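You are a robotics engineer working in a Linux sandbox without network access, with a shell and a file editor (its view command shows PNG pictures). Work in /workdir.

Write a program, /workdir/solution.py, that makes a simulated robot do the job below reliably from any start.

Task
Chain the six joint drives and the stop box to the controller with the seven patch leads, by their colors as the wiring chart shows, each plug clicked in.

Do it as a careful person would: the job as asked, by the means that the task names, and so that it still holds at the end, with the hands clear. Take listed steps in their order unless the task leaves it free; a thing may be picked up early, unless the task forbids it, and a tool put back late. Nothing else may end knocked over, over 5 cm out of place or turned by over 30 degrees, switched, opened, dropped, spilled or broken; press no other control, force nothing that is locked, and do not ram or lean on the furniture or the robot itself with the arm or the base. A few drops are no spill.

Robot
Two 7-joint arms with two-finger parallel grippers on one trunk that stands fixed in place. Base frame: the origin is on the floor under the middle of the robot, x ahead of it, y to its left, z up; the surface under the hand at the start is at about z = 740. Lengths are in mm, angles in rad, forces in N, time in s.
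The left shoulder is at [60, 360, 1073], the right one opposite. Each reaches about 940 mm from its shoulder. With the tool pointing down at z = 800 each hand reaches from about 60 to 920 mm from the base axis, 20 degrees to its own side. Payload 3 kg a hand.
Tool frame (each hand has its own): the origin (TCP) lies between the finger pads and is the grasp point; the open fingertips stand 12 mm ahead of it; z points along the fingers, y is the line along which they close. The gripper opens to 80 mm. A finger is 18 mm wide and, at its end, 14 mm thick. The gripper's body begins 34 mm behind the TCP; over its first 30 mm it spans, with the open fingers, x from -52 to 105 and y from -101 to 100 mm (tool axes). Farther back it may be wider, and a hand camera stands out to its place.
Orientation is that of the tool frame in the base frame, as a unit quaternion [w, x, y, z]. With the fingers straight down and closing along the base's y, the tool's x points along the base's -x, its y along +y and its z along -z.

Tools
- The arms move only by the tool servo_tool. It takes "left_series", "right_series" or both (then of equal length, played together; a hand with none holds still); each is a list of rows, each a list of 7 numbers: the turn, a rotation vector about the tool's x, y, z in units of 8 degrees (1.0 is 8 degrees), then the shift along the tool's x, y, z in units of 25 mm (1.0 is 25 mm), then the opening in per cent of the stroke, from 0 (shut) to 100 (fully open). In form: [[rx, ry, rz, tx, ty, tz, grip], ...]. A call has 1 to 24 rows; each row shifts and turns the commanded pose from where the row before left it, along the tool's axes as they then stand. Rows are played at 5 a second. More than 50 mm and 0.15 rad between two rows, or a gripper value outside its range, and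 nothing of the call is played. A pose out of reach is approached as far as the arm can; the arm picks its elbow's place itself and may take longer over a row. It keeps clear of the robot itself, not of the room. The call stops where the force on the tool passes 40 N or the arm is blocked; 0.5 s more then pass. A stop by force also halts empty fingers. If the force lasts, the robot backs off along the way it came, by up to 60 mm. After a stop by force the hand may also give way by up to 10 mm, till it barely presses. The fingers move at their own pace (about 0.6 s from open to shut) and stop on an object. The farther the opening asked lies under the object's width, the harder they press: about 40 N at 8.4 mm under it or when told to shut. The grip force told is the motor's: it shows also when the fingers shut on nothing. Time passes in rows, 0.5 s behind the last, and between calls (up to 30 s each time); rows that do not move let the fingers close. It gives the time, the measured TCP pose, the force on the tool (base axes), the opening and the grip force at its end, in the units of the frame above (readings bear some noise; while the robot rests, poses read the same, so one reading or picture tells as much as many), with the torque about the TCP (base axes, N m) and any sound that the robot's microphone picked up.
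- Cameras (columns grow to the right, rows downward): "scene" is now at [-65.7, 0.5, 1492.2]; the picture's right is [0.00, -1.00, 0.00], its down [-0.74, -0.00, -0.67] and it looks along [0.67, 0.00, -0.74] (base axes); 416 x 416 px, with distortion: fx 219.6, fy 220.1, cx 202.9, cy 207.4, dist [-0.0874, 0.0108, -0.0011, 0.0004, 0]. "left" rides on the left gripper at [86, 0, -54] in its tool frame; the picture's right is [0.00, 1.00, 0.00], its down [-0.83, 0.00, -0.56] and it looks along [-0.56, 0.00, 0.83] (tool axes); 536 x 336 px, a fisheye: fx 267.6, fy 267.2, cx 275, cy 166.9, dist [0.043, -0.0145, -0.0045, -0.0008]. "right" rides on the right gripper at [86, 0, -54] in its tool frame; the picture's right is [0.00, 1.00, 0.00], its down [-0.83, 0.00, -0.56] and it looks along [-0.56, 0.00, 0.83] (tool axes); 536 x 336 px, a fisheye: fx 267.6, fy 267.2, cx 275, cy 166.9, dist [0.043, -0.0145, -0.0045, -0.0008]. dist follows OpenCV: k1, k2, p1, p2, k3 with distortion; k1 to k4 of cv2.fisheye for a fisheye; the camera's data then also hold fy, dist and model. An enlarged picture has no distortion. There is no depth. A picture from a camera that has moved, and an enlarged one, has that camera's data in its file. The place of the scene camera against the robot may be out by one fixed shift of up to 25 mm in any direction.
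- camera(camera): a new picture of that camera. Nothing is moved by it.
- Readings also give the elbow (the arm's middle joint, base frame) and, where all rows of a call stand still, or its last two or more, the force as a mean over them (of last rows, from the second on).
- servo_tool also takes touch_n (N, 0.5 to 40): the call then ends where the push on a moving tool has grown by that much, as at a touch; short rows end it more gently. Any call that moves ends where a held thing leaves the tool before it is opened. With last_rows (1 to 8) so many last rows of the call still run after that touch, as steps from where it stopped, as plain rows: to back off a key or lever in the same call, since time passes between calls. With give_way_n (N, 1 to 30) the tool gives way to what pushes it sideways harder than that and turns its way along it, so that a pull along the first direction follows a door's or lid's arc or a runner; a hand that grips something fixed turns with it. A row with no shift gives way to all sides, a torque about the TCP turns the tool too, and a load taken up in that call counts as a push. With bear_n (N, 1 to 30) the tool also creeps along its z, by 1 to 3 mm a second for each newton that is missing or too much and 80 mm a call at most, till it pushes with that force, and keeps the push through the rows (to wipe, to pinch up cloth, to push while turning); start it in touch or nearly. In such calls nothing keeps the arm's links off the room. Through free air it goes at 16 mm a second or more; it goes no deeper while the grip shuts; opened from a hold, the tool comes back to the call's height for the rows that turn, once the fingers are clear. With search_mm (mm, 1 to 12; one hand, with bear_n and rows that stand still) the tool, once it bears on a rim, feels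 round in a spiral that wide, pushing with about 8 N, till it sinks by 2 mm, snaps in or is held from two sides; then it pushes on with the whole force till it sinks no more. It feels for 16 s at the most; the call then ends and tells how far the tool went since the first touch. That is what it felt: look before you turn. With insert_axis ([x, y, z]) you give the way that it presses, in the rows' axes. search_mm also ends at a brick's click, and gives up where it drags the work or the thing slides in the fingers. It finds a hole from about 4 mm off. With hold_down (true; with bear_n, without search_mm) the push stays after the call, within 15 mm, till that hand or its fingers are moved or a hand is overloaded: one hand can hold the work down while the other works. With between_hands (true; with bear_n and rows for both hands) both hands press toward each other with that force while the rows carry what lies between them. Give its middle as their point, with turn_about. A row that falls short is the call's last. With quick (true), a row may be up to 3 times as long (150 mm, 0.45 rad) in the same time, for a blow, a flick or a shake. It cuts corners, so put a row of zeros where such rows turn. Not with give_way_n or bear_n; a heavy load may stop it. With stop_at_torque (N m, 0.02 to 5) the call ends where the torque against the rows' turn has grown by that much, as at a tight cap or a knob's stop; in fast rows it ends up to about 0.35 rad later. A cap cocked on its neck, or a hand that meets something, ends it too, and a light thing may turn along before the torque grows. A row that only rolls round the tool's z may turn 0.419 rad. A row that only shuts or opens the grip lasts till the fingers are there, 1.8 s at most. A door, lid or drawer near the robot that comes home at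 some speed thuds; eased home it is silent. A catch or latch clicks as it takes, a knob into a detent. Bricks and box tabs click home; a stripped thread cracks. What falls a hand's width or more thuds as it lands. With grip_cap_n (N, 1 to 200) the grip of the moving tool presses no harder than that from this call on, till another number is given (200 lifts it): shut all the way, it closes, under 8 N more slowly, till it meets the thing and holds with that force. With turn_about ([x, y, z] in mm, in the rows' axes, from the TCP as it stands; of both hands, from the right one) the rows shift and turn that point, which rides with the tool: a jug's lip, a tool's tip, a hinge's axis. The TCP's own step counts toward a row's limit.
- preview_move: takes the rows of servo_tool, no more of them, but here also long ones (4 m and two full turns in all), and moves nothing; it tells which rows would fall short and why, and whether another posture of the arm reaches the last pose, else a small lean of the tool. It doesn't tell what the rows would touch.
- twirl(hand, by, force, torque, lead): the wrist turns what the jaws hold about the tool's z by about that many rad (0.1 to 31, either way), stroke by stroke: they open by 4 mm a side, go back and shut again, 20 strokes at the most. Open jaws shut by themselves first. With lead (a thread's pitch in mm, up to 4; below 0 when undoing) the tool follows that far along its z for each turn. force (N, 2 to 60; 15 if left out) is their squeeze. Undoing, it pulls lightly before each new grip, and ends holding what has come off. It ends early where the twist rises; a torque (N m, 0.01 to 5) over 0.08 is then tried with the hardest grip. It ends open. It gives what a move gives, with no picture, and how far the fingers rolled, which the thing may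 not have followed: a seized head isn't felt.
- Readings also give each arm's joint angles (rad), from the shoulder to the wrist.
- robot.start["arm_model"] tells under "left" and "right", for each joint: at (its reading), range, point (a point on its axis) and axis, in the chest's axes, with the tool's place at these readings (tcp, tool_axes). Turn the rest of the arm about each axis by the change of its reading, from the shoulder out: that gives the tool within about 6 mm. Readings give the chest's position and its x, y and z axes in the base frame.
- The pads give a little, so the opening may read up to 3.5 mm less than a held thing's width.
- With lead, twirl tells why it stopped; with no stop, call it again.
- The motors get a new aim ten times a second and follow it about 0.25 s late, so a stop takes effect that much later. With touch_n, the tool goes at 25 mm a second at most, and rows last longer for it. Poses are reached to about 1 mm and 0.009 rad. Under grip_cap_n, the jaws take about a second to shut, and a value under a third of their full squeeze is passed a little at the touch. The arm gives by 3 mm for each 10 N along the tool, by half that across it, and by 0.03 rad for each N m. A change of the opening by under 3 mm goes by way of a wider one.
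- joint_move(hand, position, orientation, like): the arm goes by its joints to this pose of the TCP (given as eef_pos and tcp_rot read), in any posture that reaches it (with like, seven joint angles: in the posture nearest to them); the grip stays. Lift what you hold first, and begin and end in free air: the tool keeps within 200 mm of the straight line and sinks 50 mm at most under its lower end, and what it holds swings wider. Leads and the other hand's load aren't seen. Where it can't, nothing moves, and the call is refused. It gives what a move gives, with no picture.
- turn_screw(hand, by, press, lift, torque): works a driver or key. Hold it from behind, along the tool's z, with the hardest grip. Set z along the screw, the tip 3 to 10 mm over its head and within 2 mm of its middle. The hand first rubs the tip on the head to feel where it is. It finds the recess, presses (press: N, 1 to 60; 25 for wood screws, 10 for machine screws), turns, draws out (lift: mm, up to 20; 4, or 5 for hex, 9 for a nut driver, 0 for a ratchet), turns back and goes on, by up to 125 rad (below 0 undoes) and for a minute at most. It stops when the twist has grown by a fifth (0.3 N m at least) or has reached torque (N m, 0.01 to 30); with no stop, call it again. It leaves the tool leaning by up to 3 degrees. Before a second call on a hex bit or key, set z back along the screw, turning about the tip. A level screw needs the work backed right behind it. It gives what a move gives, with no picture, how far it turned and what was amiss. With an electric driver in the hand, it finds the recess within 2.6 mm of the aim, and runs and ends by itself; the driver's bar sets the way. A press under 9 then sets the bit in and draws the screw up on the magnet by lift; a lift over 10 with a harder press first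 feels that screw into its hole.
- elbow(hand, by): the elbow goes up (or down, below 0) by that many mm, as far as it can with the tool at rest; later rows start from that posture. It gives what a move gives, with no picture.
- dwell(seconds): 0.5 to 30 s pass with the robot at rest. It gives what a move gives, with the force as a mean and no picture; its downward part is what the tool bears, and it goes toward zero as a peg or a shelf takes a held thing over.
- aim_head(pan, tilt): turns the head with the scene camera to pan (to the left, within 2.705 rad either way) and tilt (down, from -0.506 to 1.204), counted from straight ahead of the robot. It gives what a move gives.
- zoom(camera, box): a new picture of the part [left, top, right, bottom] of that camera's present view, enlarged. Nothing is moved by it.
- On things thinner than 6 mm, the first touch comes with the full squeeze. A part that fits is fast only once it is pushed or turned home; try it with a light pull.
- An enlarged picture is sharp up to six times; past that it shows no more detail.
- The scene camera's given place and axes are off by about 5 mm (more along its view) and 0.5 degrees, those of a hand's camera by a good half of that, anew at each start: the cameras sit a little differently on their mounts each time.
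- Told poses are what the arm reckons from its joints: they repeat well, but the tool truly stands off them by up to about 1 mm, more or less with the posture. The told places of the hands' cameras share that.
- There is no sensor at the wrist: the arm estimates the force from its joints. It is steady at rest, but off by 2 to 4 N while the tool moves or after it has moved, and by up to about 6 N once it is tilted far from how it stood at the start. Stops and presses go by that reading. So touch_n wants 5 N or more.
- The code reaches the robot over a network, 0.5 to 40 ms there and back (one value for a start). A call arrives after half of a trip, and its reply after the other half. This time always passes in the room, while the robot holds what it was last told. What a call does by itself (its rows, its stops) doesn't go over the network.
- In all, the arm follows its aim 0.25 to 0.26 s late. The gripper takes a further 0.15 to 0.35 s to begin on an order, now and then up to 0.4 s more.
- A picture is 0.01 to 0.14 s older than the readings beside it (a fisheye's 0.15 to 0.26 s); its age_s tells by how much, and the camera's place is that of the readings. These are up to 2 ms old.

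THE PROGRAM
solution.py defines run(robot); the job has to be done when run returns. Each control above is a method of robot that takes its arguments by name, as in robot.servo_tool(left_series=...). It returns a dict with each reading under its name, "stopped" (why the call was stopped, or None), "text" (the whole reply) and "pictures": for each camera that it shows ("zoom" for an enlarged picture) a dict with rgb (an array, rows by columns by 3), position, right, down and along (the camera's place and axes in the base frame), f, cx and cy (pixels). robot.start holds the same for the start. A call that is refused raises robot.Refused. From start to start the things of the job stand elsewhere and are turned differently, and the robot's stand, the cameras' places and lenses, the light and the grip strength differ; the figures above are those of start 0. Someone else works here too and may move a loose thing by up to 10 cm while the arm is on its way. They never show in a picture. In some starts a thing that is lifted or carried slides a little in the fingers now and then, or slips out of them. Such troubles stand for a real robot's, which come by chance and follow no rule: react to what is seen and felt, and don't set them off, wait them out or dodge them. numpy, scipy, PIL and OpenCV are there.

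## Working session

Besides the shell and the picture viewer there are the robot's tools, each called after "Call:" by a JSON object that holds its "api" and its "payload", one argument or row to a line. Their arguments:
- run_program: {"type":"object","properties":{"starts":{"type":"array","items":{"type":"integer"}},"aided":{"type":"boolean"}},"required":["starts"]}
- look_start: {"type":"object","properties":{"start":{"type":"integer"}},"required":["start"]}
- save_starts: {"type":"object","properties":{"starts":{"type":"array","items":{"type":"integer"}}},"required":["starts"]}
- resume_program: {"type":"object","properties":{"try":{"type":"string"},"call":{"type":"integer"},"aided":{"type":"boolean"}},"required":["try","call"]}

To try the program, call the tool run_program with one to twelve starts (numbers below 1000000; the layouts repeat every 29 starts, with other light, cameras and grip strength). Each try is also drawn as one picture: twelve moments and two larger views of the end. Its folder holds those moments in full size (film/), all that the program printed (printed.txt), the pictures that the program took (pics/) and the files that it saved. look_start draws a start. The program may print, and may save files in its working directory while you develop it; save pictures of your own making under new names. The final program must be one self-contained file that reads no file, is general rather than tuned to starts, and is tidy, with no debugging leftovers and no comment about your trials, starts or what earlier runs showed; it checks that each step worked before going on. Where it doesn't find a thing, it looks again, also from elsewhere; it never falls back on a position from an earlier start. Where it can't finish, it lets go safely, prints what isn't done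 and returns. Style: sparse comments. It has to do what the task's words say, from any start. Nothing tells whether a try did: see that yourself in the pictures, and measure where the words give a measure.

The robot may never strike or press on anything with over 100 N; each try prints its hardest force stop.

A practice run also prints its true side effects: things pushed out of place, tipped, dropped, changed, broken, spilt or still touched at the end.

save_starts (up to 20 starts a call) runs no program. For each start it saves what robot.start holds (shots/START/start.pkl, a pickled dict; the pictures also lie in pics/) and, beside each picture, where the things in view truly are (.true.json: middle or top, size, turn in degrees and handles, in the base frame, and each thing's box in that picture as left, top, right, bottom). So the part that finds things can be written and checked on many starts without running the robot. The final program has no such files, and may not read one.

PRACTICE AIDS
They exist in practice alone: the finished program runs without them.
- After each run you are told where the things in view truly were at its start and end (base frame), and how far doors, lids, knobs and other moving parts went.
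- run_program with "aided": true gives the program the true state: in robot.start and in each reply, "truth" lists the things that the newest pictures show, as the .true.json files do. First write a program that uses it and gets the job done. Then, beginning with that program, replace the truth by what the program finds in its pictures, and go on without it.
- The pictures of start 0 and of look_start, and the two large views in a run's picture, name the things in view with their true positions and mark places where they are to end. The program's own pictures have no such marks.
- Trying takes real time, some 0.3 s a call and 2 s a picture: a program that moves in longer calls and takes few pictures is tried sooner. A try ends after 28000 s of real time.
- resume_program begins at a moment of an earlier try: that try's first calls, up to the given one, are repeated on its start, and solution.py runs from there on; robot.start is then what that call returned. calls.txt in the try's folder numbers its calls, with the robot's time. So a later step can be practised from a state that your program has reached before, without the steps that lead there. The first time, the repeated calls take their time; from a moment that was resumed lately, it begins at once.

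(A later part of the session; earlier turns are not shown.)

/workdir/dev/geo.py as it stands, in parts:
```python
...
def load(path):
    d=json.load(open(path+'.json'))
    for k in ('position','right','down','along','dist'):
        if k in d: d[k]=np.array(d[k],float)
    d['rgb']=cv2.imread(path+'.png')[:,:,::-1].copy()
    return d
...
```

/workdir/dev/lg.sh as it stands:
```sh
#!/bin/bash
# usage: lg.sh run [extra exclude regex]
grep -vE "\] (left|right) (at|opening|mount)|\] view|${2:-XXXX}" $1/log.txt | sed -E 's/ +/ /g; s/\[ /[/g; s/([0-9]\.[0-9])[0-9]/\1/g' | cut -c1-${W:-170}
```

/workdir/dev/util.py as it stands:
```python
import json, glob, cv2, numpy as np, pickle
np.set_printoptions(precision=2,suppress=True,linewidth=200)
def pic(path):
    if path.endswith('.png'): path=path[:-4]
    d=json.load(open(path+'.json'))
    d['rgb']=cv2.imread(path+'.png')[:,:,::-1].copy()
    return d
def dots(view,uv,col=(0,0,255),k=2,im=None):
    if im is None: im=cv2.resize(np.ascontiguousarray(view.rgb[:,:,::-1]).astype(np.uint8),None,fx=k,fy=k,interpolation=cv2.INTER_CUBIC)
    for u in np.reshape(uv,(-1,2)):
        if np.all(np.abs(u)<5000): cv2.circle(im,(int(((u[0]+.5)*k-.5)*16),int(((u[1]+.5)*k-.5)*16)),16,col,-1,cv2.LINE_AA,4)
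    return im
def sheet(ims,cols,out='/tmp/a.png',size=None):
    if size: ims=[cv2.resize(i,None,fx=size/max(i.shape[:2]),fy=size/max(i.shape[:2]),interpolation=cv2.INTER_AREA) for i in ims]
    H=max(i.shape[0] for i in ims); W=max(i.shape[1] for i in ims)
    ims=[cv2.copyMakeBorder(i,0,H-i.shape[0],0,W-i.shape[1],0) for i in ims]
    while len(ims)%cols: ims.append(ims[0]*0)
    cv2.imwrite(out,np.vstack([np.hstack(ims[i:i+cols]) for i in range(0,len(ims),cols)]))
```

View /tmp/a.png

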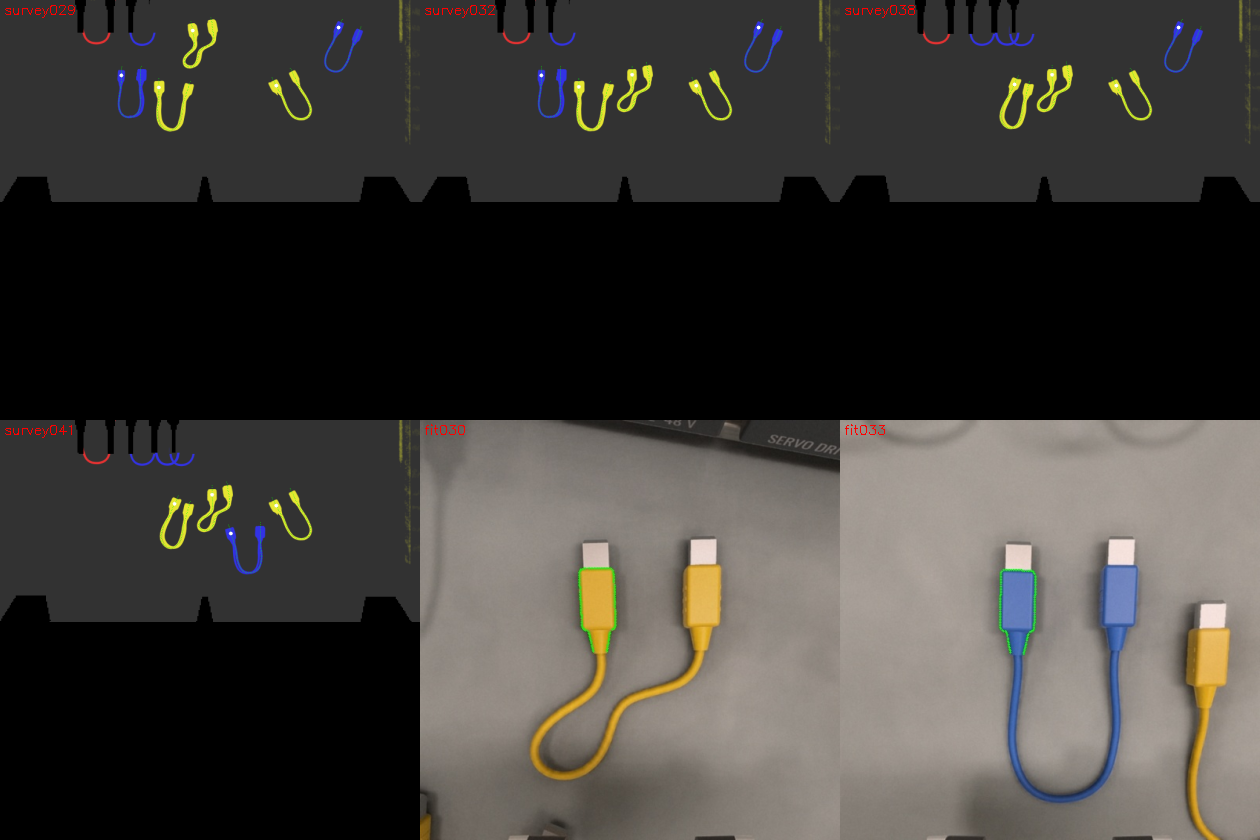

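```bash
cd /workdir; python3 - <<'E'
import cv2,numpy as np
ims=[cv2.imread(f)[:240] for f in ['runs/012_start0/survey008.png','runs/012_start4/survey008.png','runs/012_start1/survey008.png']]
cv2.imwrite('/tmp/a.png',np.vstack(ims))
E
W=150 dev/lg.sh runs/012_start1 'fit|held|grip plan|peek|PUSH|survey|inspect' | head -30; grep -h PUSH runs/012*/log.txt | sed -E 's/ +/ /g' | cut -c10-110 | awk 'NR%3==0'
```

```text
[21.2] rail [792.5 313.2 791.8] -0.0 0.9 15
[29.0] PARK blue left [-138.9 -80.6 -45. ] -20.4 -> [-200. -160. -45.]
[55.8] PARK yellow left [-87.4 -30.5 -45. ] 21.3 -> [-200. -376. -45.]
[83.4] PARK yellow left [-57.3 -125. -45. ] 13.3 -> [-245. -268. -45.]
[110.2] LEAD 0 red left [-87.3 -277.3 -45. ] 2.2
[139.1] second 1 plug [-37.9 -69.9 -39.3] cost 5.9 tcp [-36.9 -70.3 -34.7] yaw 7.8 room 2.3
[162.8] LEAD 1 blue left [-36.8 -434.0 -45. ] 1.7
[193.0] second 3 plug [-39.7 -75.8 -40.6] cost 6.6 tcp [-38.6 -189.3 -34.7 ] yaw 7.8 room 2.3
[216.8] LEAD 2 blue left [-200.6 -157.8 -45. ] -0.8
[243.6] second 5 plug [-29.3 -61.3 -39.6 ] cost 5.7 tcp [-28.6 -267.5 -34.7] yaw 15.8 room 1.7
[268.5] LEAD 3 blue right [-58.8 -578.8 -45. ] -9.0
[296.2] second 7 plug [-35.6 -69.2 -39.6] cost 5.6 tcp [-34.6 -361.5 -34.7 ] yaw 7.8 room 2.3
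[320.0] LEAD 4 yellow right [-157.4 -504.3 -45. ] -21.8
[348.1] second 9 plug [-35.6 -72.2 -42.9] cost 6.2 tcp [-34.6 -450.6 -34.7 ] yaw 7.8 room 2.3
[371.8] LEAD 5 yellow right [-245.3 -264.7 -45. ] 0.6
[401.6] second 11 plug [-34.6 -71.6 -42.7 ] cost 5.8 tcp [-33.9 -535.9 -34.7 ] yaw 7.8 room 2.3
[425.8] LEAD 6 yellow right [-200.7 -375.5 -45. ] 12.7
[454.1] second 13 plug [-35.7 -73.9 -41.2] cost 6.1 tcp [-35.0 -624.2 -34.7 ] yaw 7.8 room 2.3
PUSH 2 reached [ 1.2 -0.04 0.38] heard snap went [[5.5, 0.1, 0.4]] it sank and bears again, or is hel
PUSH 5 reached [ 0.16 -0.71 -0.35] heard snap went [[6.2, -0.4, 0.1]] it sank and bears again, or is 
PUSH 8 reached [ 0.21 -0.64 0.69] heard snap went [[6.0, -0.1, 0.7]] it sank and bears again, or is h
PUSH 11 reached [0.49 0.07 0.26] heard snap went [[5.6, 0.0, -0.1]] it sank and bears again, or is he
PUSH 0 reached [ 1.14 -0.81 0.71] heard snap went [[6.3, -0.2, 0.3]] it sank and bears again, or is h
PUSH 3 reached [ 0.5 -0.75 -0.15] heard snap went [[5.4, -0.1, 0.2]] it sank and bears again, or is h
PUSH 6 reached [ 1.19 -1.27 0.08] heard snap went [[6.2, 0.1, 0.2]] it sank and bears again, or is he
PUSH 9 reached [ 1.43 -0.38 -0.59] heard snap went [[6.2, -0.1, 0.5]] it sank and bears again, or is 
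PUSH 12 reached [1.43 0.22 0.21] heard snap went [[5.9, 0.3, 0.7]] it sank and bears again, or is hel
PUSH 1 reached [ 0.82 -0.67 0.53] heard snap went [[5.4, 0.0, 0.2]] it sank and bears again, or is he
PUSH 4 reached [ 0.33 -0.32 -0.46] heard snap went [[6.4, 0.0, 0.8]] it sank and bears again, or is h
PUSH 7 reached [ 0.33 -0.05 -0.8 ] heard snap went [[5.7, 0.2, 0.6]] it sank and bears again, or is h
PUSH 10 reached [1.01 0.05 1.18] heard snap went [[5.9, -0.1, 0.4]] it sank and bears again, or is he
PUSH 13 reached [ 0.92 0.31 -0.42] heard snap went [[5.7, 0.0, 0.3]] it sank and bears again, or is h
```

View /tmp/a.png

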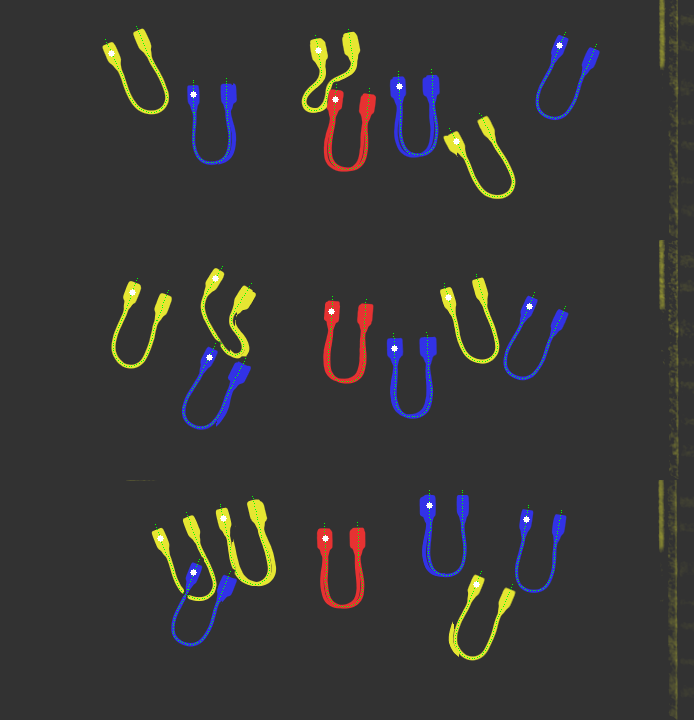

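```bash
cd /workdir; ls runs/009_start24/pics | tr '\n' ' '; python3 - <<'E'
import pickle,json,glob
s=pickle.load(open('shots/24/start.pkl','rb'))
for side in ('left','right'): print(s['arm_model'][side]['range'])
for f in glob.glob('shots/24/pics/*.true.json'):
    t=json.load(open(f))
    t=t if isinstance(t,list) else t.get('things',t)
    for o in t:
        if 'blue' in o['name'] and o['centre'][1]<-250: print({k:v for k,v in o.items() if k not in('box',)})
E
cat dev/lib.py; sed -n 1,40p dev/t_detect.py
```

```text
000_left.json 000_left.png 000_right.json 000_right.png 000_scene.json 000_scene.png 008_left.json 008_left.png 009_zoom.json 009_zoom.png 012_zoom.json 012_zoom.png 013_right.json 013_right.png 014_zoom.json 014_zoom.png 018_zoom.json 018_zoom.png [[-2.86234, 2.86234], [-1.72788, 1.72788], [-2.86234, 2.86234], [0.10472, 3.03687], [-2.86234, 2.86234], [-0.57596, 3.12414], [-3.64774, 2.07694]]
[[-2.86234, 2.86234], [-1.72788, 1.72788], [-2.86234, 2.86234], [0.10472, 3.03687], [-2.86234, 2.86234], [-0.57596, 3.12414], [-3.64774, 2.07694]]
{'name': 'blue patch lead', 'centre': [568.0, -297.0, 763.0], 'corners': [[537.0, -278.0, 763.0], [599.0, -326.0, 747.0], [610.0, -318.0, 763.0], [537.0, -278.0, 768.0]], 'top_z': 788.0}
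{'name': 'blue plug', 'centre': [631.0, -327.0, 754.0], 'size': [16.0, 14.0, 52.0], 'yaw': 156.0, 'tilt': 69, 'foot_top_z': [737.0, 771.0]}
{'name': 'blue plug', 'centre': [619.0, -340.0, 749.0], 'size': [16.0, 14.0, 52.0], 'yaw': -35.0, 'tilt': 93, 'foot_top_z': [739.0, 758.0]}
{'name': 'blue patch lead', 'centre': [568.0, -297.0, 763.0], 'corners': [[537.0, -278.0, 763.0], [599.0, -326.0, 747.0], [610.0, -318.0, 763.0], [537.0, -278.0, 768.0]], 'top_z': 788.0}
{'name': 'blue plug', 'centre': [631.0, -327.0, 754.0], 'size': [16.0, 14.0, 52.0], 'yaw': 156.0, 'tilt': 69, 'foot_top_z': [737.0, 771.0]}
{'name': 'blue plug', 'centre': [619.0, -340.0, 749.0], 'size': [16.0, 14.0, 52.0], 'yaw': -35.0, 'tilt': 93, 'foot_top_z': [739.0, 758.0]}
{'name': 'blue patch lead', 'centre': [568.0, -297.0, 763.0], 'corners': [[537.0, -278.0, 763.0], [599.0, -326.0, 747.0], [610.0, -318.0, 763.0], [537.0, -278.0, 768.0]], 'top_z': 788.0}
{'name': 'blue plug', 'centre': [631.0, -327.0, 754.0], 'size': [16.0, 14.0, 52.0], 'yaw': 156.0, 'tilt': 69, 'foot_top_z': [737.0, 771.0]}
{'name': 'blue plug', 'centre': [619.0, -340.0, 749.0], 'size': [16.0, 14.0, 52.0], 'yaw': -35.0, 'tilt': 93, 'foot_top_z': [739.0, 758.0]}
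import glob,os
for _f in sorted(glob.glob(os.path.dirname(os.path.abspath(__file__))+'/p[0-9]_*.py')):
    exec(compile(open(_f).read(),_f,'exec'))
from util import *
_a=34.25*DEG
NOM=Frame([86,0,-54],np.array([[0,1,0],[-np.cos(_a),0,-np.sin(_a)],[-np.sin(_a),0,np.cos(_a)]]).T)
def fixes009(s):
    d=f'runs/009_start{s}'
    f=sorted(glob.glob(d+'/pics/*zoom.png')); W=[float(l.split()[1]) for l in open(d+'/printed.txt') if l.startswith('W')]
    return [NOM.inverse()*fit_mount([View(pic(f[2*h])),View(pic(f[2*h+1]))],[80,W[h]],NOM) for h in (0,1)]
def fixed(path,fix):
    v=View(pic(path)); v.pose=v.pose*fix; return v
def rectify(v,o,ex,ey,nx,ny):
    X,Y=np.meshgrid(np.arange(nx),np.arange(ny))
    P=np.array(o)+X[...,None]*np.array(ex)+Y[...,None]*np.array(ey)
    return np.ascontiguousarray(sample(v.rgb,v.project(P))[:,:,::-1]).astype(np.uint8)
import sys,time; sys.path.insert(0,'dev')
from lib import *
ims=[]
for s in map(int,sys.argv[1:]):
    fx=fixes009(s); d=f'runs/009_start{s}/pics/'
    vs=[fixed(glob.glob(d+'008_left.png')[0],fx[0]),fixed(glob.glob(d+'013_right.png')[0],fx[1])]
    rail,sc=locate_rail(vs); rail,m=fit_sockets(vs,rail,list(range(15)),8,0.02)
    print(s,rail.p,rail.yaw,m)
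    for v,f in zip(vs,fx):
        t0=time.time()
        tcp=v.pose*f.inverse()*NOM.inverse()
        top=Top(v,rail,module_boxes(rail)+finger_boxes(tcp,80),[-400,-760],[5,160])
        im=np.dstack([top.maps['blue'],top.maps['yellow'],np.maximum(top.maps['red'],top.maps['yellow'])])*180+50*top.seen[...,None]
        im=np.ascontiguousarray(im.astype(np.uint8))
        def px(xy): return tuple(int(round(a)) for a in (xy-top.low)/top.CELL)
        out=[]
        for c in ('red','blue','yellow'):
            for score,mid,h in top.plugs(c):
                cv2.line(im,px(mid),px(mid+26*attitude(h)[:2,0]),(255,255,255),1)
                for p in top.trace(c,mid,h): cv2.circle(im,px(p),0,(0,0,0) if c=='yellow' else (0,255,0),1)
                out.append(f'{c[0]}{score:.2f}')
        print('  ',' '.join(out),round(time.time()-t0,1))
        ims.append(np.ascontiguousarray(im.transpose(1,0,2)[::-1,::-1]))
sheet(ims,2)
```

```bash
cd /workdir; python3 - <<'E'
import cv2,numpy as np,json
a=cv2.imread('runs/009_start24/pics/013_right.png')
b=cv2.imread('shots/24/pics/000_right.png') if __import__('os').path.exists('shots/24/pics/000_right.png') else a
import glob
print(glob.glob('shots/24/pics/*'))
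cv2.imwrite('/tmp/a.png',np.hstack([cv2.resize(a,None,fx=1.3,fy=1.3),cv2.resize(b,None,fx=1.3,fy=1.3)]))
E
```

```text
['shots/24/pics/000_scene.png', 'shots/24/pics/000_left.json', 'shots/24/pics/000_left.png', 'shots/24/pics/000_scene.json', 'shots/24/pics/000_scene.true.json', 'shots/24/pics/000_right.true.json', 'shots/24/pics/000_right.png', 'shots/24/pics/000_left.true.json', 'shots/24/pics/000_right.json']
```

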